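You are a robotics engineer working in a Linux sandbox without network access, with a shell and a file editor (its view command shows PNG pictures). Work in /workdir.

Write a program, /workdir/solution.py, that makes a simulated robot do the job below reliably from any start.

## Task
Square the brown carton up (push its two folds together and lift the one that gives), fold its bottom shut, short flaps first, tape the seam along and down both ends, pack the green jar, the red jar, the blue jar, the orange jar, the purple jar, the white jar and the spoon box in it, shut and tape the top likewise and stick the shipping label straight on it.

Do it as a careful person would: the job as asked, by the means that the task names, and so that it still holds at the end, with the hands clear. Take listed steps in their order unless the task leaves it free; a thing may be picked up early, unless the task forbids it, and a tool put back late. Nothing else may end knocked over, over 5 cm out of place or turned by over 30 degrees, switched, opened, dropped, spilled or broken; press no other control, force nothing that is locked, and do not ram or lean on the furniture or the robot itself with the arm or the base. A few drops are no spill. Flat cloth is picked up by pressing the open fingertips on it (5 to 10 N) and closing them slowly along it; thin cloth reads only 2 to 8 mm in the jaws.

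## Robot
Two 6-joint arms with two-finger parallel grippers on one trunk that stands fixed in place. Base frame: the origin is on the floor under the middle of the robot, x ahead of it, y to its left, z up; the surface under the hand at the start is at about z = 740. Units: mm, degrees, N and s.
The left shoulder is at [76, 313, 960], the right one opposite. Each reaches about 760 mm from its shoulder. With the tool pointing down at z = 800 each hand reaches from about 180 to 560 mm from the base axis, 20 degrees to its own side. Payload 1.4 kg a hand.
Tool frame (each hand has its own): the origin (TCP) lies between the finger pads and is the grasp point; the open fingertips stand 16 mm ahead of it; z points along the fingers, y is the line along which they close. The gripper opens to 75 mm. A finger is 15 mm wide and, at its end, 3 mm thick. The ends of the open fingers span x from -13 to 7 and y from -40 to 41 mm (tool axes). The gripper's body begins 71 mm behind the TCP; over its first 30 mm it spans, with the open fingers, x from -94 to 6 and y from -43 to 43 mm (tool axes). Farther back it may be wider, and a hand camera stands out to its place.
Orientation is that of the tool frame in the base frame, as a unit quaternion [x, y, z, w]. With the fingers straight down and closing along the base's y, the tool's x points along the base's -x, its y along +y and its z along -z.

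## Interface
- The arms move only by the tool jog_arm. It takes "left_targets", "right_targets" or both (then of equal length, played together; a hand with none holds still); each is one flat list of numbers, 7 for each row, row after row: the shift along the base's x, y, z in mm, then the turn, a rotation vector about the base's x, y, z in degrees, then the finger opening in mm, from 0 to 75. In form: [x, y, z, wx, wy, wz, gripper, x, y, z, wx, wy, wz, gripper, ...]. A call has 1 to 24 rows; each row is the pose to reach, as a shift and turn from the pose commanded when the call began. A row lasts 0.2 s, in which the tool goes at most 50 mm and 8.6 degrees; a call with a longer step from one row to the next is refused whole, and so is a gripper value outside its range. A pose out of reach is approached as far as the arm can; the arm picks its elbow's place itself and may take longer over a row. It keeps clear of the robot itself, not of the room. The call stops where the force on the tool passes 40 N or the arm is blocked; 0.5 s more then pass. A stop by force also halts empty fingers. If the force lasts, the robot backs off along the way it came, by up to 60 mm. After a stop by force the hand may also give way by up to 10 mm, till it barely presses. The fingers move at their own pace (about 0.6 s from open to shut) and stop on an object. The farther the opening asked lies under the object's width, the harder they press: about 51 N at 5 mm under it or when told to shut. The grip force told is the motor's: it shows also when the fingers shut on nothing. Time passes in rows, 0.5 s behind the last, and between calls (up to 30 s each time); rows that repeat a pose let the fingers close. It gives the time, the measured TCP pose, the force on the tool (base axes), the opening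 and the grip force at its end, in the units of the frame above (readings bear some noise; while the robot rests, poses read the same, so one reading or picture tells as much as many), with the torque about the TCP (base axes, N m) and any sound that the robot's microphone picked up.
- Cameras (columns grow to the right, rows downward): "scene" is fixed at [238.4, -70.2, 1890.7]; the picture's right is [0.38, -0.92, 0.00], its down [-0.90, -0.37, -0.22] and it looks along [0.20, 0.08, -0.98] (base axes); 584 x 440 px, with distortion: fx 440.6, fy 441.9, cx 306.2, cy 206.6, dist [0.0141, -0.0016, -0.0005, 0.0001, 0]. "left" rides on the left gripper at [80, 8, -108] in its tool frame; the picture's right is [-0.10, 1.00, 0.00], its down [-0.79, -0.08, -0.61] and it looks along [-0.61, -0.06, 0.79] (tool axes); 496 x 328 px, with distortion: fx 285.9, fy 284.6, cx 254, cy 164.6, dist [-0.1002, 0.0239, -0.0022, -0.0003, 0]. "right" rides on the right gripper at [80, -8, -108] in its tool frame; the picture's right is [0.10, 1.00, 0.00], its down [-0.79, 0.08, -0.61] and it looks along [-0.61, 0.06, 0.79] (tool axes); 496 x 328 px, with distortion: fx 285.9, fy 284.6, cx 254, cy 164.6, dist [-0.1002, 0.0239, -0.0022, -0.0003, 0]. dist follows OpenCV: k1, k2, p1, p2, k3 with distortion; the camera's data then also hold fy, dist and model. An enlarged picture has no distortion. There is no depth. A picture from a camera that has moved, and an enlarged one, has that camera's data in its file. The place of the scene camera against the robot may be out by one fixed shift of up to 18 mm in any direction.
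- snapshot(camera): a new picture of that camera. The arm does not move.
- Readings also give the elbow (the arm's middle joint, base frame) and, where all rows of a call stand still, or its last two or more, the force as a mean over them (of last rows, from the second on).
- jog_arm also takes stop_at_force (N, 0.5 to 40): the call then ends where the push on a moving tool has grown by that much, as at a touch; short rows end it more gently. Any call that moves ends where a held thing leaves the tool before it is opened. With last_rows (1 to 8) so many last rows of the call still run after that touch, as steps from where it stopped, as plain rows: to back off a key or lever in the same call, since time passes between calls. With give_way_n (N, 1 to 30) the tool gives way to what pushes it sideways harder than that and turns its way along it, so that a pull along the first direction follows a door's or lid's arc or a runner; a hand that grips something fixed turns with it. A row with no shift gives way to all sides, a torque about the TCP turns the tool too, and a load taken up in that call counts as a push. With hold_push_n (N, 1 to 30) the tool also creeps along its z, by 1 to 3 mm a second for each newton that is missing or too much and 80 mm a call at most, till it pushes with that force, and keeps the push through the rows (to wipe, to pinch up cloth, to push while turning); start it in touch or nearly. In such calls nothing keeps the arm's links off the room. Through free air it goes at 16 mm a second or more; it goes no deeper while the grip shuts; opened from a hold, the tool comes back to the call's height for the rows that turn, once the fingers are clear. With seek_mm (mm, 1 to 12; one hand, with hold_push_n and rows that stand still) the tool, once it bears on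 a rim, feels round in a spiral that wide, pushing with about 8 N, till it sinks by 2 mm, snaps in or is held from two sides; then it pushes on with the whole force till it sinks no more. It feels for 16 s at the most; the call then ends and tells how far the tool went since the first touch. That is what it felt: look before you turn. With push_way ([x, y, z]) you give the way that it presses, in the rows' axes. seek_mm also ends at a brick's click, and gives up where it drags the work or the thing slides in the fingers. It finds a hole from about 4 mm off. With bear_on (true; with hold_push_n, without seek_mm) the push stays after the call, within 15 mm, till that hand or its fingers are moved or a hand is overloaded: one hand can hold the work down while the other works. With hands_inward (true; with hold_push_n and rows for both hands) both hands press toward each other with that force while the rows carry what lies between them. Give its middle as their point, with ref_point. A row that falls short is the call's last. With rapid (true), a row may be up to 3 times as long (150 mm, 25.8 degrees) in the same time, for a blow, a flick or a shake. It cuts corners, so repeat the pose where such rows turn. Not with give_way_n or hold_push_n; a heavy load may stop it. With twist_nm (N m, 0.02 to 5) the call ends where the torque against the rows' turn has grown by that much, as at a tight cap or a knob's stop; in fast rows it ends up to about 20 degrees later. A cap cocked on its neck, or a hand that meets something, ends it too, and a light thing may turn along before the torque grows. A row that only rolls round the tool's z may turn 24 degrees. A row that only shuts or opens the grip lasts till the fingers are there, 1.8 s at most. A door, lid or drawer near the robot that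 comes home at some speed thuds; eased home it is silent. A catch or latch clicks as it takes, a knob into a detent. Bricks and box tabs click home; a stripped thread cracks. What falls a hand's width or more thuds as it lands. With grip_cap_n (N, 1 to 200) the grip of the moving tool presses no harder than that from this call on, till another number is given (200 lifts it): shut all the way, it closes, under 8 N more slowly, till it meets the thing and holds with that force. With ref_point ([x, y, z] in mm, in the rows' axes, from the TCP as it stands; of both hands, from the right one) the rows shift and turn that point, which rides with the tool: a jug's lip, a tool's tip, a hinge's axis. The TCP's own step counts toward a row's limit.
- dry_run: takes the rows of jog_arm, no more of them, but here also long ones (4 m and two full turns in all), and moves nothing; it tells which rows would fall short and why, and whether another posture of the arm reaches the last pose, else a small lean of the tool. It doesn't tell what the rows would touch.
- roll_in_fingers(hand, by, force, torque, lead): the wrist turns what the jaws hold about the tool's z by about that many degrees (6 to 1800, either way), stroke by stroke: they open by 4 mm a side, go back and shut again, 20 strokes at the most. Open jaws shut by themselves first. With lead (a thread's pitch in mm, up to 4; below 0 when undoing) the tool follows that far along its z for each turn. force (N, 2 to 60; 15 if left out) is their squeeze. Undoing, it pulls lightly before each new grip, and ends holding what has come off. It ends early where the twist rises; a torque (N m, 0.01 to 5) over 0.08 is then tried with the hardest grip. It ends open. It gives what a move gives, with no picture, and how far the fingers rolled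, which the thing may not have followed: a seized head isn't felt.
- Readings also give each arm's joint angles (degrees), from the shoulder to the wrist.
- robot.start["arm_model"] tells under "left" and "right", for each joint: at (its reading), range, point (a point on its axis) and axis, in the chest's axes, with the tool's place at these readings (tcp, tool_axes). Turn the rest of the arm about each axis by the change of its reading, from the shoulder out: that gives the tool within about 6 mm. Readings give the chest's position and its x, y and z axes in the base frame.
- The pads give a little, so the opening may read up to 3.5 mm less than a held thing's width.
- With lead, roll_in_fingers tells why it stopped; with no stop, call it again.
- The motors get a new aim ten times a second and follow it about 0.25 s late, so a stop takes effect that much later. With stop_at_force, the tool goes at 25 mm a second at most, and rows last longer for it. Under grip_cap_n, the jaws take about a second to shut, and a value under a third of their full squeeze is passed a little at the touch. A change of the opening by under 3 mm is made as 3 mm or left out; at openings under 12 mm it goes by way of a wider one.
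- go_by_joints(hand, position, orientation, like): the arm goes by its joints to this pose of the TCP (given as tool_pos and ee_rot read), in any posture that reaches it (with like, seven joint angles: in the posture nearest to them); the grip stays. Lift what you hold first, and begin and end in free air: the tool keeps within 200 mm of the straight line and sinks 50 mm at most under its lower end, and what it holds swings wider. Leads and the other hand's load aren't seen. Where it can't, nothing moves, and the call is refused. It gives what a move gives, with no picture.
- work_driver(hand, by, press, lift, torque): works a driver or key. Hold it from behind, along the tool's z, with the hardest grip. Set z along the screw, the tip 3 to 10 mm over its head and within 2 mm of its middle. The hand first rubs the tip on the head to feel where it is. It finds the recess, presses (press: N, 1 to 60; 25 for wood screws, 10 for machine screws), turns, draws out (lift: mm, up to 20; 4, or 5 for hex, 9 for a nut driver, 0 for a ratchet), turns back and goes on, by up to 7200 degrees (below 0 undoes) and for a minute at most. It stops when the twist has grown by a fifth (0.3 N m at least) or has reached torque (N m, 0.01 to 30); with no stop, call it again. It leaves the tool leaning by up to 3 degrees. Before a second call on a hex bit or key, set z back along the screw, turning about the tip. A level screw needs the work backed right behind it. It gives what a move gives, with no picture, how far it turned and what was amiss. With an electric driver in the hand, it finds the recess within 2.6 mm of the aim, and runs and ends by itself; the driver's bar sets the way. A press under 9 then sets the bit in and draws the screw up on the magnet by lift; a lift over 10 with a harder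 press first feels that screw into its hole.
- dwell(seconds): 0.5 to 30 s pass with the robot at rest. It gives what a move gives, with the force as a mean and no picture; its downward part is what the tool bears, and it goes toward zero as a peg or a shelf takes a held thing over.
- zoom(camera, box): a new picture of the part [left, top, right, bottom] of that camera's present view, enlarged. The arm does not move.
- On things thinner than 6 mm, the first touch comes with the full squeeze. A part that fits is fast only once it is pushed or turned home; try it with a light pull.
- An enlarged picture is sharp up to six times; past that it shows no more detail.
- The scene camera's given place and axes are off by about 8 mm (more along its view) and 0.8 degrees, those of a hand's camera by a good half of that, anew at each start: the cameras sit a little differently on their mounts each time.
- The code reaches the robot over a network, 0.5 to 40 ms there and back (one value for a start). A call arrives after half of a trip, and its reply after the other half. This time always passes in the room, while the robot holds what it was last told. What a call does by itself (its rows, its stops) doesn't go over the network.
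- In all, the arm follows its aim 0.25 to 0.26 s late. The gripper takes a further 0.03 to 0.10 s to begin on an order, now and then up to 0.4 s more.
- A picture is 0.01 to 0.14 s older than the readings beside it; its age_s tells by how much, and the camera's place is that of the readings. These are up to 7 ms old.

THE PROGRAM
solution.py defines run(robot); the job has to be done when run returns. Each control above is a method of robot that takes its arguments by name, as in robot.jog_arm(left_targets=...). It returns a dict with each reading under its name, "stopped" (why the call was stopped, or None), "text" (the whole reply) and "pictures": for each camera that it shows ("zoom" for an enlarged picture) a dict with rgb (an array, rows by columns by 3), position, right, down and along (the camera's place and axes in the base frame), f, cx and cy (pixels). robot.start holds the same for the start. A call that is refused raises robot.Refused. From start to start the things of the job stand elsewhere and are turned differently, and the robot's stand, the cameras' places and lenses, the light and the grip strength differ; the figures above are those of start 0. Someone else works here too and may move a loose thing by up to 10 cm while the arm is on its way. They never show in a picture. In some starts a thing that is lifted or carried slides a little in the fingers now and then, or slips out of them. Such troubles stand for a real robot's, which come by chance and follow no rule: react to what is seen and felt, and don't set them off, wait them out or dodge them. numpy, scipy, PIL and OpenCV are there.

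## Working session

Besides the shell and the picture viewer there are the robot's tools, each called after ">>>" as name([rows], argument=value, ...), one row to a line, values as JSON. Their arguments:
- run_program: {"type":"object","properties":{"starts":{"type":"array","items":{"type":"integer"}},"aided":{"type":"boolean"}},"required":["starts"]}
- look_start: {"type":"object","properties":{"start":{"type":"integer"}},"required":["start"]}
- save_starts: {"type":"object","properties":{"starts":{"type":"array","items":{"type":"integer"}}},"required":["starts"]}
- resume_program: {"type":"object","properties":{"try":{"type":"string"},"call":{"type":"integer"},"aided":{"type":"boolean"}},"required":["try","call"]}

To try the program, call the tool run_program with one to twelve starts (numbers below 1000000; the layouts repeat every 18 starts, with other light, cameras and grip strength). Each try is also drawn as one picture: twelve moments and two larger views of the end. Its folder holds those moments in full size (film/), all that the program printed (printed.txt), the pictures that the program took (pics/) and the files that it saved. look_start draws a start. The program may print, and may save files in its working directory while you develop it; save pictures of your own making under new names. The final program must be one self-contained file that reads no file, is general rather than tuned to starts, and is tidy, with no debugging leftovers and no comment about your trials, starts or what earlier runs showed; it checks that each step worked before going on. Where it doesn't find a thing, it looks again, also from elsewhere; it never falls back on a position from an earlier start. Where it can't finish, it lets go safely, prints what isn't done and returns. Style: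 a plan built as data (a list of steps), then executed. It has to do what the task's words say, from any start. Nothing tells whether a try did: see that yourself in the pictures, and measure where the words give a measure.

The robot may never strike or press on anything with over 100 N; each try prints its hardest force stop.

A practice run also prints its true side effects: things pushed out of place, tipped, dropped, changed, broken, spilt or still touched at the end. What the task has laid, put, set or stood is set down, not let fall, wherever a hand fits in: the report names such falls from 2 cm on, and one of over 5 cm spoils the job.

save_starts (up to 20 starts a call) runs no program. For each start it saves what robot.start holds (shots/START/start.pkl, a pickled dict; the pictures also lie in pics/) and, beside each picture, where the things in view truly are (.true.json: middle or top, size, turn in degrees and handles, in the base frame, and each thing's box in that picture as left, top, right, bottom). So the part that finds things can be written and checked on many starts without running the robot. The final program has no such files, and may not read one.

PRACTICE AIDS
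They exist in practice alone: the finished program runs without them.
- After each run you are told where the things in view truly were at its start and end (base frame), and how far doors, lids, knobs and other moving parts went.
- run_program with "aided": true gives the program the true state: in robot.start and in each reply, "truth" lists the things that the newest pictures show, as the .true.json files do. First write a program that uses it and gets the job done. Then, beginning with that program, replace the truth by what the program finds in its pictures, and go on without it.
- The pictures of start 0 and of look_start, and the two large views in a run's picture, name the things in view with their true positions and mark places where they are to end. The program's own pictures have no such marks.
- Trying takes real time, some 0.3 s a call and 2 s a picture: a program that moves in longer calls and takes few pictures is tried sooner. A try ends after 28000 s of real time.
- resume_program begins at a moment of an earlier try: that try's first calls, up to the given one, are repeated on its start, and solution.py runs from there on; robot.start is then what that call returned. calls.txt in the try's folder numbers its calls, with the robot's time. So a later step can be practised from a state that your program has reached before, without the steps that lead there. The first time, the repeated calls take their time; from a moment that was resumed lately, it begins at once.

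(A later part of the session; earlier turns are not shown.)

```bash
cd /workdir; cat src/l_handle.py src/m_fold.py
```

```text
# ---------------------------------------------------------------------------------------------
# Picking things up and setting them down
# ---------------------------------------------------------------------------------------------

def holds_on(arm):
    return abs(arm.width - arm.load.width) < 6


def pick_up(cell, hand, load):
    """From the start of the load's way, goes down it, grips and comes up again."""
    arm = cell.arms[hand]
    cell.move(speed=15, hold=1, **{hand: map(Aim, load.way[1:])})
    if abs(cell.grip(hand, 0) - load.width) > 6:
        cell.grip(hand, load.opening)
        raise Trouble(f'the hand missed the {load.name}')
    arm.load = load
    cell.handled.add(load.name)
    del cell.things[load.name]
    cell.move(speed=14, **{hand: map(Aim, load.way[::-1])})
    held_rep(cell, hand, 'lifted')  #dbg


def put_down(cell, hand, way, opening, way_out):
    """From the start of a way, goes down it till the load stands, which may hang lower than it was taken."""
    arm, load = cell.arms[hand], cell.arms[hand].load
    held_rep(cell, hand, 'carried')  #dbg
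    cell.move(speed=18, hold=1, **{hand: map(Aim, way[1:-2])})
    cell.move(speed=5, hold=1, stop_at_force=22, **{hand: map(Aim, way[-2:])})
    cell.st('down', [hand])  #dbg
    expect(holds_on(arm), f'the {load.name} slipped out of the hand')
    expect(norm(place(arm.pose - way[-1])) < 24, f'something is in the way of the {load.name}')
    arm.load = NO_LOAD
    cell.grip(hand, opening)
    cell.set_thing(load.name, way[-1] @ inv(load.grasp))
    cell.move(speed=15, **{hand: map(Aim, way_out)})


def put_back(cell, hand):
    """Sets the load down where it was taken, or, if it has been lost, notes where to look for it."""
    arm, load = cell.arms[hand], cell.arms[hand].load
    if holds_on(arm):
        cell.travel(hand, load.way[0])
        put_down(cell, hand, load.way, load.opening, load.way[-2::-1])
    else:
        taken, lost = (pose @ inv(load.grasp) for pose in (load.way[-1], arm.pose))
        cell.set_thing(load.name, moved(taken, *place(lost - taken)[:2], wrap(heading(lost) - heading(taken))))
        arm.load = NO_LOAD


# ---------------------------------------------------------------------------------------------
# Squaring, turning and folding the carton
# ---------------------------------------------------------------------------------------------

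# Stages of squaring: opening angle, squeezing force, slide to the right, lift of the left fold.
SQUEEZE = ((2, 0, 0, 0), (2, 19, 0, 0), (8, 19, 0, 0), (16, 17, 0, 0), (30, 13, 0, 0), (40, 9, 0, 4),
           (50, 7, 0, 14), (60, 5.5, 0, 26), (70, 4.5, 60, 28), (80, 4, 130, 28), (92, 3.5, 130, 12),
           (104, 3, 130, 0))
CAGE = 34
PRESS_SPOTS = (-100, -85, -70, -57, -33, -17, 0, 17, 33, 57, 70, 85, 100)


def inset(x):
    """How far the edge of the flat sleeve stands back at this place: the flaps are narrower."""
    return CARD * (np.abs(x) > LONG_WALL / 2)


def cage_point(angle, lean):
    """Where the lower fingertip goes: on the fold at first, later with the corner between the jaws."""
    share = np.clip((angle - 30) / 40, 0, 1)
    rise = 0.7 + share * (CARD - CAGE * sin(lean) - 0.7)
    steep = np.maximum(angle, 70)
    return right_fold(angle) + vec(0, -share * (CARD + rise * cos(steep)) / sin(steep), rise)


Squaring = namedtuple('Squaring', 'left left_contact right over rest')
CAGE_CONTACT = vec(-3, -CAGE / 2, TIP)


def plan_square(cell):
    """Ways for both hands to open the sleeve from where it stands and to over-fold it."""
    angle, _, slide, lift = np.array(SQUEEZE, float).T
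    base, angle = cell.sleeve, np.maximum(angle, cell.opened)
    slide = slide * np.clip(at(inv(cell.flat), place(base))[1] / slide[-1] + 1, 0, 1)
    bases = base @ shift(0, -slide - LONG / 2, 0) @ rot(X, atan2(lift, LONG)) @ shift(0, LONG / 2, 0)
    rest, early = base @ shift(0, -slide[-1], 0), np.clip((60 - angle) / 30, 0, 1)

    c = choices(x=PRESS_SPOTS, lean=(24, 30), late=(36, 48), out=(0, 14), spin=(0, 25, 50))
    lean = c.lean + (c.late - c.lean) * np.clip((angle - 55) / 35, 0, 1)
    attitude = rot(X, -lean) @ rot(Y, -c.out) @ rot(Z, c.spin) @ DOWN
    tip_corners = vec(np.array([-5, -5, 6, 6]), np.array([-3, 3, -3, 3]), TIP)
    tips = along(attitude[:, :1], tip_corners)
    lead = np.exp(-tips[..., 1:2]) / np.exp(-tips[..., 1:2]).sum(1, keepdims=True)
    contact = (lead * tip_corners).sum(1, keepdims=True)
    height = np.maximum(2.8, 0.7 + along(attitude[:, :1], contact)[..., 2] - tips[..., 2].min(1, keepdims=True))
    lefts = shift(at(bases, vec(c.x, LONG / 2 - inset(c.x) * early, height)) - place(base)) @ base
    lefts = cell.options('left', lefts @ attitude @ shift(-contact), 0, np.abs(c.x + 10) / 150 + (height - 2.8) / 3,
                         without=['carton'], touched=sleeve_solids(bases, angle))
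    if not lefts:
        return -np.inf, None
    left, left_x = lefts[0], c.x[lefts[0].number, 0]

    c = choices(x=PRESS_SPOTS, lean=(16, 22), out=(0, 8, 16))
    attitude = rot(X, c.lean) @ rot(Y, -c.out) @ DOWN @ shift(-CAGE_CONTACT)
    rights = bases @ shift(cage_point(angle, c.lean) + vec(c.x, inset(c.x) * early, 0)) @ attitude
    overs = rest @ shift(cage_point(vec(100, 112, 120, 128, OVERFOLD), c.lean) + vec(c.x, 0, 0)) @ attitude
    joint, free = cell.room('right', rights, CAGE, without=['carton'])
    joint = np.minimum(joint, joint_room(cell.arms['right'].joints_for(overs)).min(-1))
    cost = np.abs(c.x - left_x) / 150 + np.abs(c.x + 10) / 300 + c.out / 100
    score, n = top(zip(merit(joint, free) - cost.ravel(), itertools.count()))
    return weakest(left.merit, score), Squaring(left.way, contact[left.number, 0], rights[n], overs[n], rest)


def square_up(cell):
    """Opens the flat sleeve, carries it clear of the goods and over-folds it so that it stays square."""
    left, right, base = cell.arms['left'], cell.arms['right'], cell.sleeve
    ways = best(plan_square(cell))
    left.contact, right.contact = ways.left_contact, CAGE_CONTACT
    line = unit(at(ways.left, left.contact) - at(ways.right, right.contact)) * np.array(SQUEEZE)[:, 1:2]
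    flat = cell.opened < 15

    def stand(away, up=(0, 0)):
        return {'left': Aim(shift(along(base, away * Y) + up[0] * Z) @ ways.left[0], 0),
                'right': Aim(shift(along(base, -away * Y) + up[1] * Z) @ ways.right[0], CAGE)}

    def squeeze(*stages, up=(0, 0)):
        cell.move(speed=14, hold=1,
                  left=[Aim(shift(up[0] * Z) @ ways.left[k], 0, -line[k]) for k in stages],
                  right=[Aim(shift(up[1] * Z) @ ways.right[k], CAGE, line[k]) for k in stages])
        cell.st(f'squeezed{stages}'); cell.ang()  #dbg
        return norm(at(left.pose, left.contact) - at(right.pose, right.contact))

    for hand, aim in stand(6 if flat else 20, (70, 70)).items():
        cell.travel(hand, aim.pose, aim.opening)
    expect_unmoved(cell)
    for up in ((0, 0), (-0.5, -1.5), (0, 1.5), (1.5, 0), (1.5, 3), (0, -3)):
        cell.move(speed=18, hold=1, **stand(6 if flat else 20, up))
        cell.move(hold=1, **stand(-1.5, up))
        if not flat:
            break
        if 'FAKE' in globals(): break  #dbg
        if squeeze(1, up=up) - squeeze(2, 3, 4, up=up) > 0:
            break
        squeeze(3, 2, 1, 0, up=up)
    else:
        raise Trouble('the sleeve did not open')
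    cell.set_sleeve(base, 30)
    for stages in ((5, 6, 7), (8, 9), (10, 11)):
        squeeze(*stages)
    cell.set_sleeve(ways.rest, 90)
    cell.move(hold=1, right=Aim(None, CAGE, line[-1] - 5 * Z))
    cell.press('right', -Z, 7, most=5)
    cell.st('held'); cell.ang()  #dbg
    cell.move(left=[Aim(shift(along(base, step)) @ ways.left[-1]) for step in ((0, 25, 30), (0, 100, 130))])
    cell.move(speed=14, right=[Aim(pose, CAGE, -4 * Z) for pose in ways.over[1:]])
    cell.press('right', -Z, 7)
    cell.call('dwell', seconds=4)
    cell.st('over'); cell.ang()  #dbg
    cell.move(speed=14, right=[Aim(shift(0, 0, 3) @ pose) for pose in (*ways.over[-2::-1], ways.right[-2])]
              + [Aim(shift(along(base, (0, -25, 45))) @ ways.right[-2])])
    left.contact = right.contact = TIP * Z
    cell.go_home(*HANDS)


def carry_way(cell, goal):
    """The poses of a carried box, and of the frame in which the hands pinch it.

    A box that is tipped over is set on its edge and pivots the last part between the fingertips.
    A packed one is too heavy for them and slides.
    """
    start, above, below = cell.box, extent(cell.upper), extent(cell.lower)
    outline = box_outline(above, below)
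    tipping = wrap(atan2(*goal[2, 1:3]) - atan2(*start[2, 1:3]))
    pinch = shift(0, 0, (above - below) / 7 if abs(tipping) > 45 else (5 if cell.packed else 25) * start[2, 2])
    balance = atan2((goal @ pinch)[2, 3] - TABLE, (start @ pinch)[2, 3] - TABLE)
    pivots = tipping / 90 * (68 - balance) * np.linspace(1, 0, 4)
    landing = goal @ rot(X, -pivots)
    edge = outline[carried(landing[0], outline)[:, 2].argmin(), :3]
    landing = shift(at(goal, edge) - at(landing, edge)) @ landing
    flight = blend(start, landing[0], np.linspace(0, 1, 5))
    flight = shift(0, 0, TABLE + (0 if cell.packed else 18) - carried(flight, outline)[..., 2].min(-1)) @ flight
    boxes = np.array([start, *flight, *landing])
    return boxes, boxes @ pinch @ rot(X, np.r_[np.zeros(6), pivots - pivots[0]])


def hug_end(hand, way):
    """Which end wall of the box is this hand's: +1 or -1 along its x."""
    return 1 if (along(way[3], X) @ Y > 0) == (hand == 'left') else -1


def hug_options(cell, hand, boxes, pinches):
    """Ways for the edge of a hand's shut fingertips to press on its end wall all along a carry."""
    end = hug_end(hand, boxes)
    c = choices(spin=range(0, 360, 10), tilt=(-56, -46, -32, 32, 46, 56))
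    grasp = (shift(end * (LONG / 2 + CARD), 0, 0) @ rot(Y, -90 * end) @ rot(Z, c.spin) @ rot(X, c.tilt)
             @ shift(-1, -3 * np.sign(c.tilt), -TIP))
    off = shift(18 * end, 0, 0)
    poses = np.array([pinches[0] @ off, *pinches, pinches[-1] @ off]) @ grasp
    return cell.options(hand, poses, 0, without=['carton'],
                        touched=box_solids(np.array([boxes[0], *boxes, boxes[-1]]), cell.upper, cell.lower))


def plan_carry(cell, goal):
    """The merit of a carry, and the box's way with the best pair of grips."""
    boxes, pinches = carry_way(cell, goal)
    swept = carried(boxes, box_outline(extent(cell.upper), extent(cell.lower)))
    room = gap(swept, cell.solids('table', 'carton'))
    if (room[2:] < min(8, room[0] - 2)).any():
        return -np.inf, None
    score, grips = cell.pair(*(hug_options(cell, hand, boxes, pinches) for hand in HANDS))
    return score - max(0, 1 - room[2:].min() / 25), (boxes, grips)


def carry(cell, goal):
    """Takes the box between the fingertips of both hands to another pose on the table."""
    way, grips = best(plan_carry(cell, goal))
    print('carry', I(place(goal)), I(heading(goal)), [grips[h].merit.round(2) for h in HANDS])  #dbg
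    for hand in HANDS:
        cell.travel(hand, grips[hand].way[0], 0)
    expect_unmoved(cell)
    squeeze = 9 if cell.packed else 7
    aims = {hand: [Aim(pose, 0, -squeeze * hug_end(hand, way) * along(box, X))
                   for pose, box in zip(grips[hand].way[1:], way)] for hand in HANDS}
    cell.move(speed=12, **{hand: [Aim(aims[hand][0].pose), aims[hand][0]] for hand in HANDS})
    for part in (slice(1, 3), slice(3, 6), slice(6, None)):
        cell.move(speed=18, hold=1, **{hand: aims[hand][part] for hand in HANDS})
        cell.st('carried'); cell.snap('scene'); cell.ang()  #dbg
    cell.move(speed=15, **{hand: [Aim(pose) for pose in grips[hand].way[-2:]] for hand in HANDS})
    cell.set_box(goal)
    cell.go_home(*HANDS)


def flap_ways(box, side, angles, offset=0, face=1, opening=0, radius=48, stances=None):
    """Ways for a fingertip to push one flap through these angles, and their costs; each begins off the flap.

    It pushes on the outer face (`face` 1) or the inner one (-1). Open fingers straddle the wall.
    """
    flaps = rot(X, -np.array([angles[0], *angles], float))
    c = stances or choices(spin=range(0, 360, 180 if opening else 30), lean=range(-30, 46, 15),
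                           tilt=range(-45, 46, 15), yaw=(0,))
    finger = vec(1, np.where(c.spin < 180, 1, -1), 1)
    edges = finger * (FINGER_EDGES + opening / 2 * Y)
    edges = edges if opening else np.concatenate([edges, edges * vec(1, -1, 1)], 1)
    skin = -CARD * (face > 0)
    poses = (shift(at(flaps, vec(offset, skin, radius))) @ rot(Z, c.yaw) @ rot(X, face * c.lean) @ rot(Y, c.tilt)
             @ rot(Z, c.spin) @ DOWN @ shift(-finger * vec(1, opening / 2, TIP)))
    local = at((inv(flaps) @ poses)[:, :, None], edges[:, None])
    sunk = np.where(local[..., 2] < FLAP, face * (local[..., 1] - skin), 0).max(-1)
    back = sunk + 16 * (np.arange(len(flaps)) == 0)
    cost = norm(vec(c.lean, c.tilt, c.yaw)).ravel() / 300 + sunk.max(-1) / 60
    return hinge(box, side) @ shift(-face * back[..., None] * along(flaps, Y)) @ poses, cost


def flap_options(cell, hand, poses, opening, cost, moving, own):
    """The feasible ones of such ways, with the flaps `moving` by them, the hand's `own` among these."""
    solids = box_solids(cell.box, [moving.get(side, angle) for side, angle in enumerate(cell.upper)])[:8]
    return cell.options(hand, poses, opening, cost, without=['carton'], pushed=[solids[side] for side in own],
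                        touched=[solid for side, solid in enumerate(solids) if side not in own])


def sides_by_hand(box, sides):
    """Which of two opposite flaps each hand takes."""
    left_first = place(hinge(box, sides[0]))[1] > place(hinge(box, sides[1]))[1]
    return dict(zip(HANDS, sides if left_first else sides[::-1]))


Fold = namedtuple('Fold', 'pair angles rest face opening radius')
OVERFOLD_SHORT = Fold(SHORT_FLAPS, (0, 15, 30, 50, 70, 90, 110, 130, 145, 160), 88, 1, 62, 46)
SHUT_LONG = Fold(LONG_FLAPS, (0, 8, 16, 25, 38, 52, 64, 77, 90), 51, 1, 0, 62)
SPREAD_SHORT = Fold(SHORT_FLAPS, (0, -15, -35, -55, -75, -95), -50, -1, 0, 55)
RAISE_SHORT = Fold(SHORT_FLAPS, (-54, -35, -15, 5, 22, 40), 6, 1, 0, 55)


def plan_flaps(cell, fold):
    """Ways for both hands to push two opposite flaps at once, in line with each other."""
    moving, plans = {side: np.array([fold.angles[0], *fold.angles]) for side in fold.pair}, []
    for offset in (0, -35, 35):
        options = {}
        for hand, side in sides_by_hand(cell.box, fold.pair).items():
            poses, cost = flap_ways(cell.box, side, fold.angles, offset if side < 2 else -offset,
                                    fold.face, fold.opening, fold.radius)
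            options[hand] = flap_options(cell, hand, poses, fold.opening, cost, moving, [side])
        score, ways = cell.pair(**options)
        plans.append((score - abs(offset) / 300, ways))
        if score > GOOD:
            break
    return top(plans)


def flap_aims(cell, side, poses, angles):
    """The aims that take a flap through these angles; a crease resists evenly once it yields."""
    angles, rest, crease = np.array(angles, float), cell.upper[side], hinge(cell.box, side)
    radius = norm(at(inv(crease) @ poses[-1], TIP * Z)[1:])
    bent = np.clip((angles - rest) / (13 + abs(rest) / 2), -1, 1)
    pushes = CREASE_TORQUE * (LONG if side in LONG_FLAPS else SHORT) / radius * bent
    pushes[-1] += 4 * (side in LONG_FLAPS)
    normals = along(crease @ rot(X, -angles), Y)
    return [Aim(pose, None, push * normal) for pose, push, normal in zip(poses, pushes, normals)]


def push_flaps(cell, fold):
    """Both hands push two opposite flaps and let them spring back; tells how far each hand stayed short.

    A flap that is well ahead of the other goes first and is held down, to keep the box in place.
    """
    sides, ways = sides_by_hand(cell.box, fold.pair), best(plan_flaps(cell, fold))
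    print('flaps', [ways[h].merit.round(2) for h in HANDS])  #dbg
    for hand in HANDS:
        cell.travel(hand, ways[hand].way[0], fold.opening)
    expect_unmoved(cell)
    aims = {hand: flap_aims(cell, sides[hand], ways[hand].way[1:], fold.angles) for hand in HANDS}
    for hand in HANDS:
        if cell.upper[sides[hand]] > cell.upper[sides[OTHER[hand]]] + 30:
            cell.move(speed=14, **{hand: [*aims.pop(hand), Aim(None, None, -10 * Z)]})
            cell.st('anchor'); cell.snap('scene'); cell.ang()  #dbg
    cell.move(speed=12, hold=6, **aims)
    cell.st('pushed'); cell.snap('scene'); cell.ang()  #dbg
    short = [norm(at(cell.arms[hand].pose - ways[hand].way[-1], TIP * Z)) for hand in HANDS]
    back = [k + 1 for k, angle in enumerate(fold.angles) if fold.face * (angle - fold.rest) > -15][::-1]
    cell.move(speed=14, **{hand: [*map(Aim, ways[hand].way[back]), Aim(shift(0, 0, 60) @ ways[hand].way[back[-1]])]
                           for hand in HANDS})
    cell.set_box(upper=[fold.rest if side in fold.pair else angle for side, angle in enumerate(cell.upper)])
    cell.go_home(*HANDS)
    return short


# One hand can hold both short flaps: its fingertips on the far one, the roots of its fingers on the
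# near one. Stages of getting there: way from the near crease, height, and the hand's lean.
BRIDGING, BRIDGE_SPAN = ((110, 3, 30), (160, 3, 30), (162, -6, 42)), 118
FOLDING_SHORT, FOLDING_LONG = (15, 40, 65, 85, 96), SHUT_LONG.angles
TRAPPED = 6


def plan_tuck(cell):
    """Ways for one hand to bridge the short flaps, and for the other to help and then fold a long flap."""
    sides, plans = sides_by_hand(cell.box, SHORT_FLAPS), []
    angles = (cell.upper[0], *FOLDING_SHORT)
    folding = np.array([angles[0], *angles] + [97] * len(BRIDGING))
    way, height, lean = np.array(BRIDGING, float).T
    for hand, long in itertools.product(HANDS, LONG_FLAPS):
        helper, crease = OTHER[hand], hinge(cell.box, sides[hand])
        toward = np.sign(at(inv(crease), place(hinge(cell.box, long)))[0])
        c = choices(spin=(270,), lean=lean[:1], tilt=(0,), yaw=toward * np.array((-4, 0, 6, 12)))
        offset = -25 * toward - BRIDGE_SPAN * sin(c.yaw)
        poses, cost = flap_ways(cell.box, sides[hand], angles, offset, radius=55, stances=c)
        bridge = (crease @ shift(offset, way, CARD + height) @ rot(Z, c.yaw) @ rot(X, lean) @ rot(Z, c.spin)
                  @ DOWN @ shift(5, 0, -TIP))
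        moving = {side: folding for side in SHORT_FLAPS}
        bridges = flap_options(cell, hand, np.concatenate([poses, bridge], 1), 0, cost, moving, SHORT_FLAPS)
        poses, cost = flap_ways(cell.box, sides[helper], angles, -32 * toward, radius=45)
        holds = flap_options(cell, helper, poses[:, np.minimum(range(len(folding)), len(angles))], 0, cost,
                             moving, [sides[helper]])
        score, ways = cell.pair(**{hand: bridges, helper: holds})
        if ways:
            moving = {0: 90, 2: 90, long: np.array([0, *FOLDING_LONG])}
            poses, cost = flap_ways(cell.box, long, FOLDING_LONG, radius=64)
            still = cell.arms[hand].balls(ways[hand].way[-1], 0)
            apart = gap_between(arm_balls(helper, poses[:, :TRAPPED + 1:2], 0), still).min(-1)
            cost = cost + np.where(apart > 4, np.maximum(0, 1 - apart / 25), np.inf)
            plans += [(weakest(score, push.merit), (hand, long, ways, push))
                      for push in flap_options(cell, helper, poses, 0, cost, moving, [long])[:1]]
    return top(plans)


def tuck_flaps(cell):
    """Folds the short flaps over the goods and traps them under one long flap."""
    bridger, long, ways, push = best(plan_tuck(cell))
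    helper, angles = OTHER[bridger], (cell.upper[0], *FOLDING_SHORT)
    print('tuck', bridger, long, [w.merit.round(2) for w in (*ways.values(), push)])  #dbg
    for hand in HANDS:
        cell.travel(hand, ways[hand].way[0], 0)
    expect_unmoved(cell)
    cell.move(speed=12, hold=1, **{hand: flap_aims(cell, side, ways[hand].way[1:], angles)
                                   for hand, side in sides_by_hand(cell.box, SHORT_FLAPS).items()})
    cell.st(); cell.snap('scene'); cell.ang()  #dbg
    cell.move(speed=12, hold=1, **{bridger: [Aim(pose, 0, -force * Z)
                                            for pose, force in zip(ways[bridger].way[-3:], (1, 1, 5))]})
    cell.st(); cell.snap('scene'); cell.ang()  #dbg
    cell.set_box(upper=(90, 0, 90, 0))
    cell.move(speed=14, **{helper: [Aim(None), Aim(shift(0, 0, 50) @ ways[helper].way[-1])]})
    cell.travel(helper, push.way[0])
    cell.st(); cell.snap('scene'); cell.ang()  #dbg
    aims = flap_aims(cell, long, push.way[1:], FOLDING_LONG)
    cell.move(speed=10, hold=1, **{helper: aims[:TRAPPED]})
    cell.st(); cell.snap('scene'); cell.ang()  #dbg
    cell.move(speed=14, **{bridger: [Aim(None), Aim(shift(0, 0, 100) @ ways[bridger].way[-1])]})
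    cell.go_home(bridger)
    cell.move(speed=10, hold=6, **{helper: aims[TRAPPED:]})
    cell.st(); cell.snap('scene'); cell.ang()  #dbg
    cell.move(speed=14, **{helper: [*map(Aim, push.way[:TRAPPED - 2:-1]), Aim(shift(0, 0, 60) @ push.way[TRAPPED])]})
    cell.set_box(upper=[90 if side in SHORT_FLAPS else 51 * (side == long) for side in range(4)])
    cell.go_home(helper)
```

```bash
cd /workdir; cat src/n_tape.py src/q_steps.py src/r_plan.py
```

```text
# ---------------------------------------------------------------------------------------------
# The tape gun. Its frame lies in the middle of the handle, x toward the roller, and z is up
# while it lies on the table.
# ---------------------------------------------------------------------------------------------

GUN_LEVEL, HANDLE_WIDTH = 29, 22
ROLLER = vec(235, -32, 0)
GUN_BALLS = np.array([(x, 0, 0, 17) for x in (-42, -15, 15, 45)]
                     + [(128.7 + 34 * cos(a), 28.3 + 34 * sin(a), z, 21) for a in range(0, 360, 45) for z in (-9, 9)]
                     + [(x, y, z, 10) for x, y in ((80, -15), (150, -22), (195, -25), (222, -15), (235, -32))
                        for z in (-19, 17)])


def gun_solids(gun):
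    return [block(gun, (-58, -11, -GUN_LEVEL), (75, 11, 18)), drum(gun @ shift(128.7, 28.3, -GUN_LEVEL), 54, 60),
            block(gun, (150, -45, -GUN_LEVEL), (248, 10, 26))]


def gun_grasp(turned, lean, reach=30):
    """The tool's pose on the handle; `turned` puts the hand's camera on the roller's side."""
    return shift(reach, 0, -19) @ rot(Y, -np.asarray(lean)) @ rot(Z, 180 * turned) @ DOWN @ shift(0, 0, -TIP)


TAPE_GRASP, TURN_GRASP = gun_grasp(1, 20), gun_grasp(0, 0)


# The stations of a strip up one end, along the seam and down the other end: the roller's way along
# the seam and its height over the lid, the handle's elevation, and the push along and upward.
# At the corners the push turns later than the way, or the roller would be caught under them.
TAPE_WAY = np.array([
    (-151, -52, 92, 0, 0), (-126, -52, 92, 0, 0), (-126, -52, 92, 7, 0), (-126, -45, 92, 7, 2.5),
    (-126, -15, 90, 6.5, 2.5), (-126, -5, 90, 5, 2.5), (-120, 8, 90, 4.5, 2), (-104, 13, 90, 2.5, 0),
    (-98, 12.5, 90, 2, -7), (-55, 12.5, 90, 1.5, -7.5), (-5, 12.5, 88, 1.5, -7.5), (30, 12.5, 72, 1.5, -7.5),
    (65, 12.5, 54, 1.5, -7.5), (98, 12.5, 46, 1.5, -7), (106, 12.5, 45, 2, -5), (124, 4, 43, 2, -3.5),
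    (128, -10, 41, 0, -2.5), (126, -12, 40, -7, -2), (126, -52, 40, -7, -2), (134, -52, 66, -4, 0),
    (161, -42, 66, 0, 0)])
STUCK, CLIMBED, TACKED, CROSSED, ROUNDED, DOWN_END, CUT = 2, 7, 10, 12, 16, 18, 19


def tape_way(seam):
    """The gun's poses and pushes at the stations; `seam` lies on the shut flaps, x the way of travel."""
    way, up, raised, ahead, upward = TAPE_WAY.T
    guns = seam @ shift(way, 0, up) @ rot(Y, 180 - raised) @ rot(X, -90) @ shift(-ROLLER)
    return guns, along(seam, vec(ahead, 0, upward))


def gun_lifts(grasps):
    """Ways down onto the handle for these tool poses."""
    return shift(0, 0, vec(70, 40, 20, 0)) @ grasps


def gun_access(cell, gun, grasp):
    """The merit of taking or laying the gun at this pose with this grasp."""
    room = gap(carried(gun, GUN_BALLS), cell.solids('table', GUN))
    joint, free = cell.room('right', gun_lifts(gun @ grasp)[None], 50, without=[GUN])
    return float(merit(joint[0], min(free[0], 2 * room)))


def plan_gun_turn(cell):
    """Where to lay the gun so that the hand can take it both ways round."""
    c = choices(turn=range(30, 100, 10), x=range(-90, 91, 30), y=range(-120, 61, 20))
    spots = cell.gun_home @ shift(c.x, c.y, 0) @ rot(Z, c.turn)
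    room = gap(carried(spots[:, 0], GUN_BALLS), cell.solids('table', GUN))
    overhang = np.maximum(0, 50 - cell.inside_table(at(spots[:, 0], (128.7, 28.3, 0))))
    cost = 1 - np.clip(room / 30, 0, 1) + overhang / 20 + (np.hypot(c.x, c.y + 120) / 500 + c.turn / 400).ravel()
    ways = np.concatenate([gun_lifts(spots @ grasp) for grasp in (TURN_GRASP, TAPE_GRASP)], 1)
    return top((option.merit, spots[option.number, 0]) for option in
               cell.options('right', ways, 50, np.where(room > 8, cost, np.inf), without=[GUN]))


def take_gun(cell, grasp):
    gun = cell.poses[GUN]
    cell.travel('right', gun_lifts(gun @ grasp)[0], 50)
    found = gun_search(cell)([take_view(cell, 'right')], gun, 0)
    print('gun check', found.sure, I(place(found.pose) - place(gun)))  #dbg
    expect(found.sure and norm(place(found.pose - gun)) < 10, 'the tape gun is no longer where it was')
    pick_up(cell, 'right', Load(GUN, gun_lifts(gun @ grasp), 50, grasp, HANDLE_WIDTH, 4.6, vec(120, 12, 0), GUN_BALLS))


def lay_gun(cell, gun):
    way = gun_lifts(gun @ cell.arms['right'].load.grasp)
    cell.travel('right', way[0])
    put_down(cell, 'right', way, 50, way[:1])


def lid(box):
    """The frame in the middle of the shut upper flaps, x along the seam toward the left hand."""
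    return box @ rot(Z, 90 * sides_by_hand(box, SHORT_FLAPS)['left']) @ shift(0, 0, LONG_WALL / 2 + CARD)


def lid_solid(seam):
    return block(seam, (-LONG / 2 - CARD, -SHORT / 2 - CARD, -LONG_WALL), (LONG / 2 + CARD, SHORT / 2 + CARD, 0))


# Fingertips coming down on the lid: their heights and, where each takes one of the long flaps,
# their opening and the force that the flaps need.
DESCENT, SPREAD, FLAP_SPRINGS = vec(75, 38, 25, 12, 0), vec(66, 66, 54, 46, 42), vec(0, 0, 4, 8, 11)


def press_options(cell, hand, seam, spots, opening, others):
    """Ways for fingertips to come down on one of these spots of the lid, clear of the balls `others`."""
    shut = not np.any(opening)
    c = choices(spot=range(len(spots)), spin=range(0, 360, 30 if shut else 180), lean=range(-60, 61, 15),
                tilt=range(-60, 61, 20) if shut else (0,))
    x, y = np.array(spots, float)[c.spot.astype(int)].transpose(2, 0, 1)
    poses = seam @ shift(x, y, DESCENT) @ rot(X, c.tilt) @ rot(Y, c.lean) @ rot(Z, c.spin) @ DOWN @ shift(-1, 0, -TIP)
    nearest = spatial.cKDTree(others[..., :3].reshape(-1, 3))
    balls = arm_balls(hand, poses[:, ::4], np.max(opening))
    apart, which = nearest.query(balls[..., :3], 4)
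    apart = (apart - others[..., 3].ravel()[which] - balls[..., 3:]).min((1, 2, 3))
    cost = np.hypot(c.lean, c.tilt).ravel() / 150 + np.where(apart > 10, np.maximum(0, 0.9 - apart / 35), np.inf)
    return cell.options(hand, poses, opening, cost, without=['carton'], touched=[lid_solid(seam)])


def bear_down(cell, hand, option, force, springs=(0, 0, 0, 0, 0)):
    """From the start of a way, comes down on the lid, which resists with the forces `springs`, and stays there."""
    aims = [Aim(pose, opening, -spring * Z) for pose, opening, spring in zip(option.way, option.opening, springs)]
    cell.move(speed=10, **{hand: [*aims, Aim(None, None, -0.8 * force * Z)]})
    cell.press(hand, -Z, force, most=8)
    cell.st('borne', [hand])  #dbg
    expect(norm(at(cell.arms[hand].pose - option.way[-1], TIP * Z)) < 18, f'the {hand} hand slid off the lid')


def let_up(cell, hand, sideways=0 * Z):
    pose = cell.arms[hand].aim
    cell.move(speed=12, **{hand: [Aim(None), Aim(shift(0, 0, 12) @ pose), Aim(shift(sideways + 60 * Z) @ pose)]})


def plan_tape(cell):
    """The merit of taping the box where it stands, and the left hand's two holds."""
    arm, seam = cell.arms['right'], lid(cell.box)
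    guns, _ = tape_way(seam)
    poses = guns @ TAPE_GRASP
    balls = np.concatenate([arm_balls('right', poses, HANDLE_WIDTH), carried(guns, GUN_BALLS)], -2)
    joints = arm.joints_for(poses)
    score = merit(joint_room(joints).min(), min(gap(balls, cell.solids('carton', GUN)).min(),
                                                arm.trunk_room(joints).min()))
    if np.isfinite(score):
        first = press_options(cell, 'left', seam, [(72, 0), (86, 0)], SPREAD, balls[:TACKED + 1])
        second = press_options(cell, 'left', seam, [(x, -55) for x in (-40, 0, 40)], 0, balls[CROSSED:])
        if first and second:
            return weakest(score, first[0].merit, second[0].merit), (first[0], second[0])
    return -np.inf, None


def tape(cell):
    """Runs a strip over the seam with the gun in the right hand.

    The left hand holds the flaps shut till the strip does, then the box, and takes up the roller's push.
    """
    left, right, seam = cell.arms['left'], cell.arms['right'], lid(cell.box)
    first, second = best(plan_tape(cell))
    print('tape', [o.merit.round(2) for o in (first, second)])  #dbg
    aims, ahead = [Aim(gun @ TAPE_GRASP, None, push) for gun, push in zip(*tape_way(seam))], along(seam, X)

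    def roll(start, end, share=0, speed=8, hold=1):
        ways = {'right': aims[start + 1:end + 1]}
        if share:
            ways['left'] = [Aim(None, None, left.force * Z - share * (aim.force @ ahead) * ahead) for aim in ways['right']]
        cell.move(speed=speed, hold=hold, **ways)
        tape_rep(cell, seam, end, 230 * (end in (TACKED, DOWN_END, CUT)))  #dbg

    cell.travel('left', first.way[0], first.opening[0])
    expect_unmoved(cell)
    bear_down(cell, 'left', first, 21, FLAP_SPRINGS)
    cell.set_box(upper=SHUT)
    cell.travel('right', shift(0, 0, 40) @ aims[0].pose)
    held_rep(cell, 'right', 'at start')  #dbg
    right.contact, cell.sounds = at(inv(TAPE_GRASP), ROLLER), ''
    roll(-1, STUCK, 1.05, speed=10, hold=4)
    roll(STUCK, CLIMBED, 1.05, speed=7)
    cell.catch_up('right', Z)
    roll(CLIMBED, TACKED, 1.05)
    expect('rip' in cell.sounds, 'the tape did not stick')
    let_up(cell, 'left', 40 * ahead)
    cell.go_home('left')
    roll(TACKED, CROSSED, speed=9)
    cell.travel('left', second.way[0], 0)
    bear_down(cell, 'left', second, 16)
    roll(CROSSED, ROUNDED, 0.6)
    cell.catch_up('right', -Z)
    roll(ROUNDED, DOWN_END, 0.6)
    roll(DOWN_END, CUT, 0.6)
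    print(cell.sounds)  #dbg
    roll(CUT, CUT + 1, 0.6)
    right.contact = TIP * Z
    let_up(cell, 'left')
    cell.go_home('left')
    cell.move(speed=15, right=Aim(shift(0, 0, 110) @ right.aim))
    expect('snap' in cell.sounds, 'the tape was not cut')


# ---------------------------------------------------------------------------------------------
# Making room. What a step needs is told by a function that gives its merit in a supposed cell.
# ---------------------------------------------------------------------------------------------

Stand = namedtuple('Stand', 'x y yaw suits enough', defaults=(GOOD - 0.2,))


def make_room(cell, suits):
    """Sets those goods aside that stand in the way of a step."""
    away = loose(cell)
    wanted = min(FAIR, suits(cell.supposed(away)) - 0.3)
    expect(np.isfinite(wanted), 'there is no room for the hands')
    if suits(cell) >= wanted:
        return
    for name in away[::-1]:
        if suits(cell.supposed(set(away) - {name})) >= wanted:
            away.remove(name)

    def harmless(pose):
        then = cell.supposed(away)
        then.set_thing(name, pose)
        return suits(then) >= wanted

    while away:
        name = away.pop()
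        find_item(cell, name)
        move_item(cell, name, harmless)


def box_spots(cell, stand, tipping):
    """Free poses for the box, tipped by this angle, and their costs: the nearest to the wished stand first."""
    attitude = rot(X, tipping) @ rot(Z, -heading(cell.box)) @ shift(-place(cell.box)) @ cell.box
    outline = carried(attitude, box_outline(extent(cell.upper), extent(cell.lower)))
    c = choices(x=range(300, 541, 20), y=range(-160, 161, 20), yaw=stand.yaw + np.arange(-24, 25, 8))
    spots = on_table(c.x, c.y, c.yaw)[:, 0] @ shift(0, 0, -outline[:, 2].min())
    balls = carried(spots, outline[::2])
    room = gap(balls, cell.solids('table', 'carton'))
    costs = norm(vec(c.x - stand.x, c.y - stand.y, 4 * (c.yaw - stand.yaw)))[:, 0] / 400 + np.maximum(0, 0.6 - room / 80)
    order = [n for n in np.argsort(costs) if room[n] > 12 and cell.inside_table(balls[n]).min() > -45]
    return spots[order] @ attitude, costs[order]


def move_merit(cell, stand, spot):
    score = stand.suits(cell.supposed(box=spot))
    return weakest(score, plan_carry(cell, spot)[0]) if np.isfinite(score) else score


def plan_stand(cell, stand, tipping):
    """The best pose found for the box, among some that differ well from each other."""
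    (spots, costs), plans = box_spots(cell, stand, tipping), []
    while len(spots) and len(plans) < 24 and top(plans)[0] < GOOD - len(plans) / 20:
        plans.append((move_merit(cell, stand, spots[0]) - costs[0] / 2, spots[0]))
        other = norm(place(spots) - place(spots[0])) + 3 * norm(turn_between(spots, spots[0])) > 45
        spots, costs = spots[other], costs[other]
    return top(plans)


def stand_box(cell, stand, tipping=0):
    """Has the box stand, tipped by this angle, where a step can be done; moves goods aside if need be."""
    here = -np.inf if tipping else stand.suits(cell)
    if here > stand.enough:
        return
    score, spot = top([(weakest(here, 2.2) + 0.1, None), plan_stand(cell, stand, tipping)])
    if score < FAIR and loose(cell):
        bare = cell.supposed(loose(cell))
        better, spot = top([(score + 0.3, spot), plan_stand(bare, stand, tipping)])
        if better > score + 0.3:
            make_room(cell, lambda then: move_merit(then, stand, spot))
            score = better
    print('stand', round(here, 2), round(score, 2))  #dbg
    expect(np.isfinite(score), 'there is no room for the carton')
    if spot is not None:
        carry(cell, spot)
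        find_box(cell)


def tipping_merit(cell):
    """The merit of tipping the box over where it stands."""
    spots, _ = box_spots(cell, Stand(*place(cell.box)[:2], 90, None), 90)
    return plan_carry(cell, spots[0])[0] if len(spots) else -np.inf


def bottom_merit(cell):
    return weakest(plan_flaps(cell, OVERFOLD_SHORT)[0], plan_flaps(cell.supposed(upper=(90, 0, 90, 0)), SHUT_LONG)[0])


def item_merit(cell, name):
    return top((put.merit, None) for _, _, put in packing_ways(cell, name))[0]


def packing_merit(cell):
    spread = cell.supposed(upper=(-50, 0, -50, 0))
    puts = [item_merit(spread, name) for name in ITEMS[1::2] + ITEMS[-1:]]
    return weakest(*puts, plan_flaps(cell, SPREAD_SHORT)[0], plan_flaps(spread, RAISE_SHORT)[0])


FOR_TIPPING = Stand(400, 0, 90, tipping_merit)
FOR_FOLDING = Stand(400, -10, 98, bottom_merit, 0.8)
FOR_SHUTTING = Stand(410, -30, 110, lambda cell: plan_flaps(cell, SHUT_LONG)[0], 0.6)
FOR_TAPING = Stand(430, -60, 133, lambda cell: plan_tape(cell)[0])
FOR_PACKING = Stand(400, 0, 98, packing_merit, 0.7)
FOR_RAISING = Stand(400, 0, 98, lambda cell: plan_flaps(cell, RAISE_SHORT)[0], 0.3)
FOR_TUCKING = Stand(410, -30, 110, lambda cell: plan_tuck(cell)[0])
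FOR_LABELLING = Stand(420, -20, 110, lambda cell: plan_label(cell)[0])


# ---------------------------------------------------------------------------------------------
# The steps. Each ends with a look that shows whether it worked, and can be taken up again.
# ---------------------------------------------------------------------------------------------

def square(cell):
    find_sleeve(cell)
    if cell.opened < 80:
        make_room(cell, lambda then: plan_square(then)[0])
        square_up(cell)
        find_sleeve(cell)
    expect(cell.opened > 80, 'the carton is not square')
    cell.set_box(cell.sleeve @ shift(0, 0, SHORT / 2 + CARD) @ rot(Z, 90) @ rot(X, 90))


def turn_up(cell, bottom, stand):
    """Tips the box over, away from the robot, until its bottom or its top is up."""
    while cell.box[2, 2] < 0.5 or cell.bottom_up != bottom:
        last = cell.box[2, 2] < 0.5
        if not np.isfinite(plan_stand(cell.supposed(loose(cell)), stand if last else FOR_TIPPING, 90)[0]):
            stand_box(cell, FOR_TIPPING)
        stand_box(cell, stand if last else FOR_TIPPING, 90)


def fold_flaps(cell, fold, stand):
    stand_box(cell, stand)
    short = push_flaps(cell, fold)
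    seen = find_box(cell)
    print('short', I(short), 'seen', I(seen))  #dbg
    if max(short) > 20 or max(abs(seen[side] - fold.rest) for side in fold.pair) > 25:
        cell.set_box(upper=list(seen))
        raise Trouble('the flaps did not go as far as they should')


def fold_bottom(cell):
    if max(cell.upper[side] for side in LONG_FLAPS) < 25:
        fold_flaps(cell, OVERFOLD_SHORT, FOR_FOLDING)
    fold_flaps(cell, SHUT_LONG, FOR_SHUTTING)


def tape_seam(cell):
    stand_box(cell, FOR_TAPING)
    find_gun(cell)
    if gun_access(cell, cell.poses[GUN], TAPE_GRASP) < 0.3:
        spot = best(plan_gun_turn(cell))
        print('gun turn', plan_gun_turn(cell)[0], I(place(spot)), I(heading(spot)))  #dbg
        take_gun(cell, TURN_GRASP)
        lay_gun(cell, spot)
        find_gun(cell)
    take_gun(cell, TAPE_GRASP)
    tape(cell)
    lay_gun(cell, cell.poses[GUN])
    cell.go_home('right')
    seen = find_box(cell)
    print('seen', I(seen))  #dbg
    expect(min(seen[side] for side in LONG_FLAPS) > 75, 'the tape does not hold the flaps shut')


def pack(cell, name):
    stand_box(cell, FOR_PACKING._replace(suits=lambda then: item_merit(then, name), enough=0))
    find_item(cell, name)
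    pack_item(cell, name)
    find_box(cell)
    pack_rep(cell)  #dbg


def fold_top(cell):
    if max(cell.upper[side] for side in LONG_FLAPS) < 25:
        stand_box(cell, FOR_TUCKING)
        tuck_flaps(cell)
        seen = find_box(cell)
        print('seen', I(seen))  #dbg
    fold_flaps(cell, SHUT_LONG, FOR_SHUTTING)


def label_box(cell):
    if LABEL not in cell.handled:
        stand_box(cell, FOR_LABELLING)
        find_label(cell)
        take_label(cell)
    if cell.arms['right'].load.name == LABEL:
        stick_label(cell)
    find_box(cell)


def return_gun(cell):
    stand_box(cell, FOR_TIPPING._replace(suits=lambda then: 1 + gun_access(then, cell.gun_home, TURN_GRASP)))
    find_gun(cell)
    take_gun(cell, TURN_GRASP)
    lay_gun(cell, cell.gun_home)
    find_gun(cell)
    expect(norm(place(cell.poses[GUN] - cell.gun_home)) < 20, 'the tape gun is not back in its place')


# ---------------------------------------------------------------------------------------------
# The plan, and carrying it out
# ---------------------------------------------------------------------------------------------

Step = namedtuple('Step', 'name action arguments', defaults=((),))
PLAN = [
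    Step('measure the arms against the carton and the board', calibrate),
    Step('find the things on the table', survey),
    Step('feel the height of the table', feel_table),
    Step('square the carton up', square),
    Step('stand it bottom up', turn_up, (True, FOR_FOLDING)),
    Step('fold the bottom shut', fold_bottom),
    Step('tape the bottom', tape_seam),
    Step('turn it right side up', turn_up, (False, FOR_PACKING)),
    Step('spread the short top flaps', fold_flaps, (SPREAD_SHORT, FOR_PACKING)),
    *(Step(f'pack the {name}', pack, (name,)) for name in ITEMS),
    Step('raise the short top flaps', fold_flaps, (RAISE_SHORT, FOR_RAISING)),
    Step('fold the top shut', fold_top),
    Step('tape the top', tape_seam),
    Step('stick the label on', label_box),
    Step('put the tape gun back', return_gun),
]
TRIES = 3


def let_go(cell, keep=None):
    """After trouble: sets down what the hands hold, except the thing `keep`, and takes them out of the way."""
    for arm in cell.arms.values():
        arm.accept()
        arm.contact = TIP * Z
    for hand, arm in cell.arms.items():
        opening = arm.opening if arm.load.name else max(arm.opening, 8)
        cell.move(speed=12, **{hand: [Aim(None, opening), Aim(shift(0, 0, 30) @ arm.aim @ shift(0, 0, -15))]})
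    for hand in sorted(HANDS, key=lambda hand: bool(cell.arms[hand].load.name)):
        if cell.arms[hand].load.name not in (None, keep):
            put_back(cell, hand)
        cell.go_home(hand)


def attempt(cell, step):
    """Tries a step several times, and tells whether it worked."""
    for number in range(TRIES):
        try:
            if number and cell.box is not None:
                find_box(cell)
            step.action(cell, *step.arguments)
            return True
        except (Trouble, cell.robot.Refused) as trouble:
            print(f'{step.name}: {trouble}')
            cell.troubled()  #dbg
        try:
            let_go(cell, keep=LABEL if number + 1 < TRIES else None)
        except (Trouble, cell.robot.Refused) as trouble:
            print(f'letting go: {trouble}')
    return False


def run(robot):
    cell = Cell(robot)
    for number, step in enumerate(PLAN):
        if not attempt(cell, step):
            print('Not done:', '; '.join(step.name for step in PLAN[number:]))
            return
    print('The carton is packed, taped and labelled.')
```

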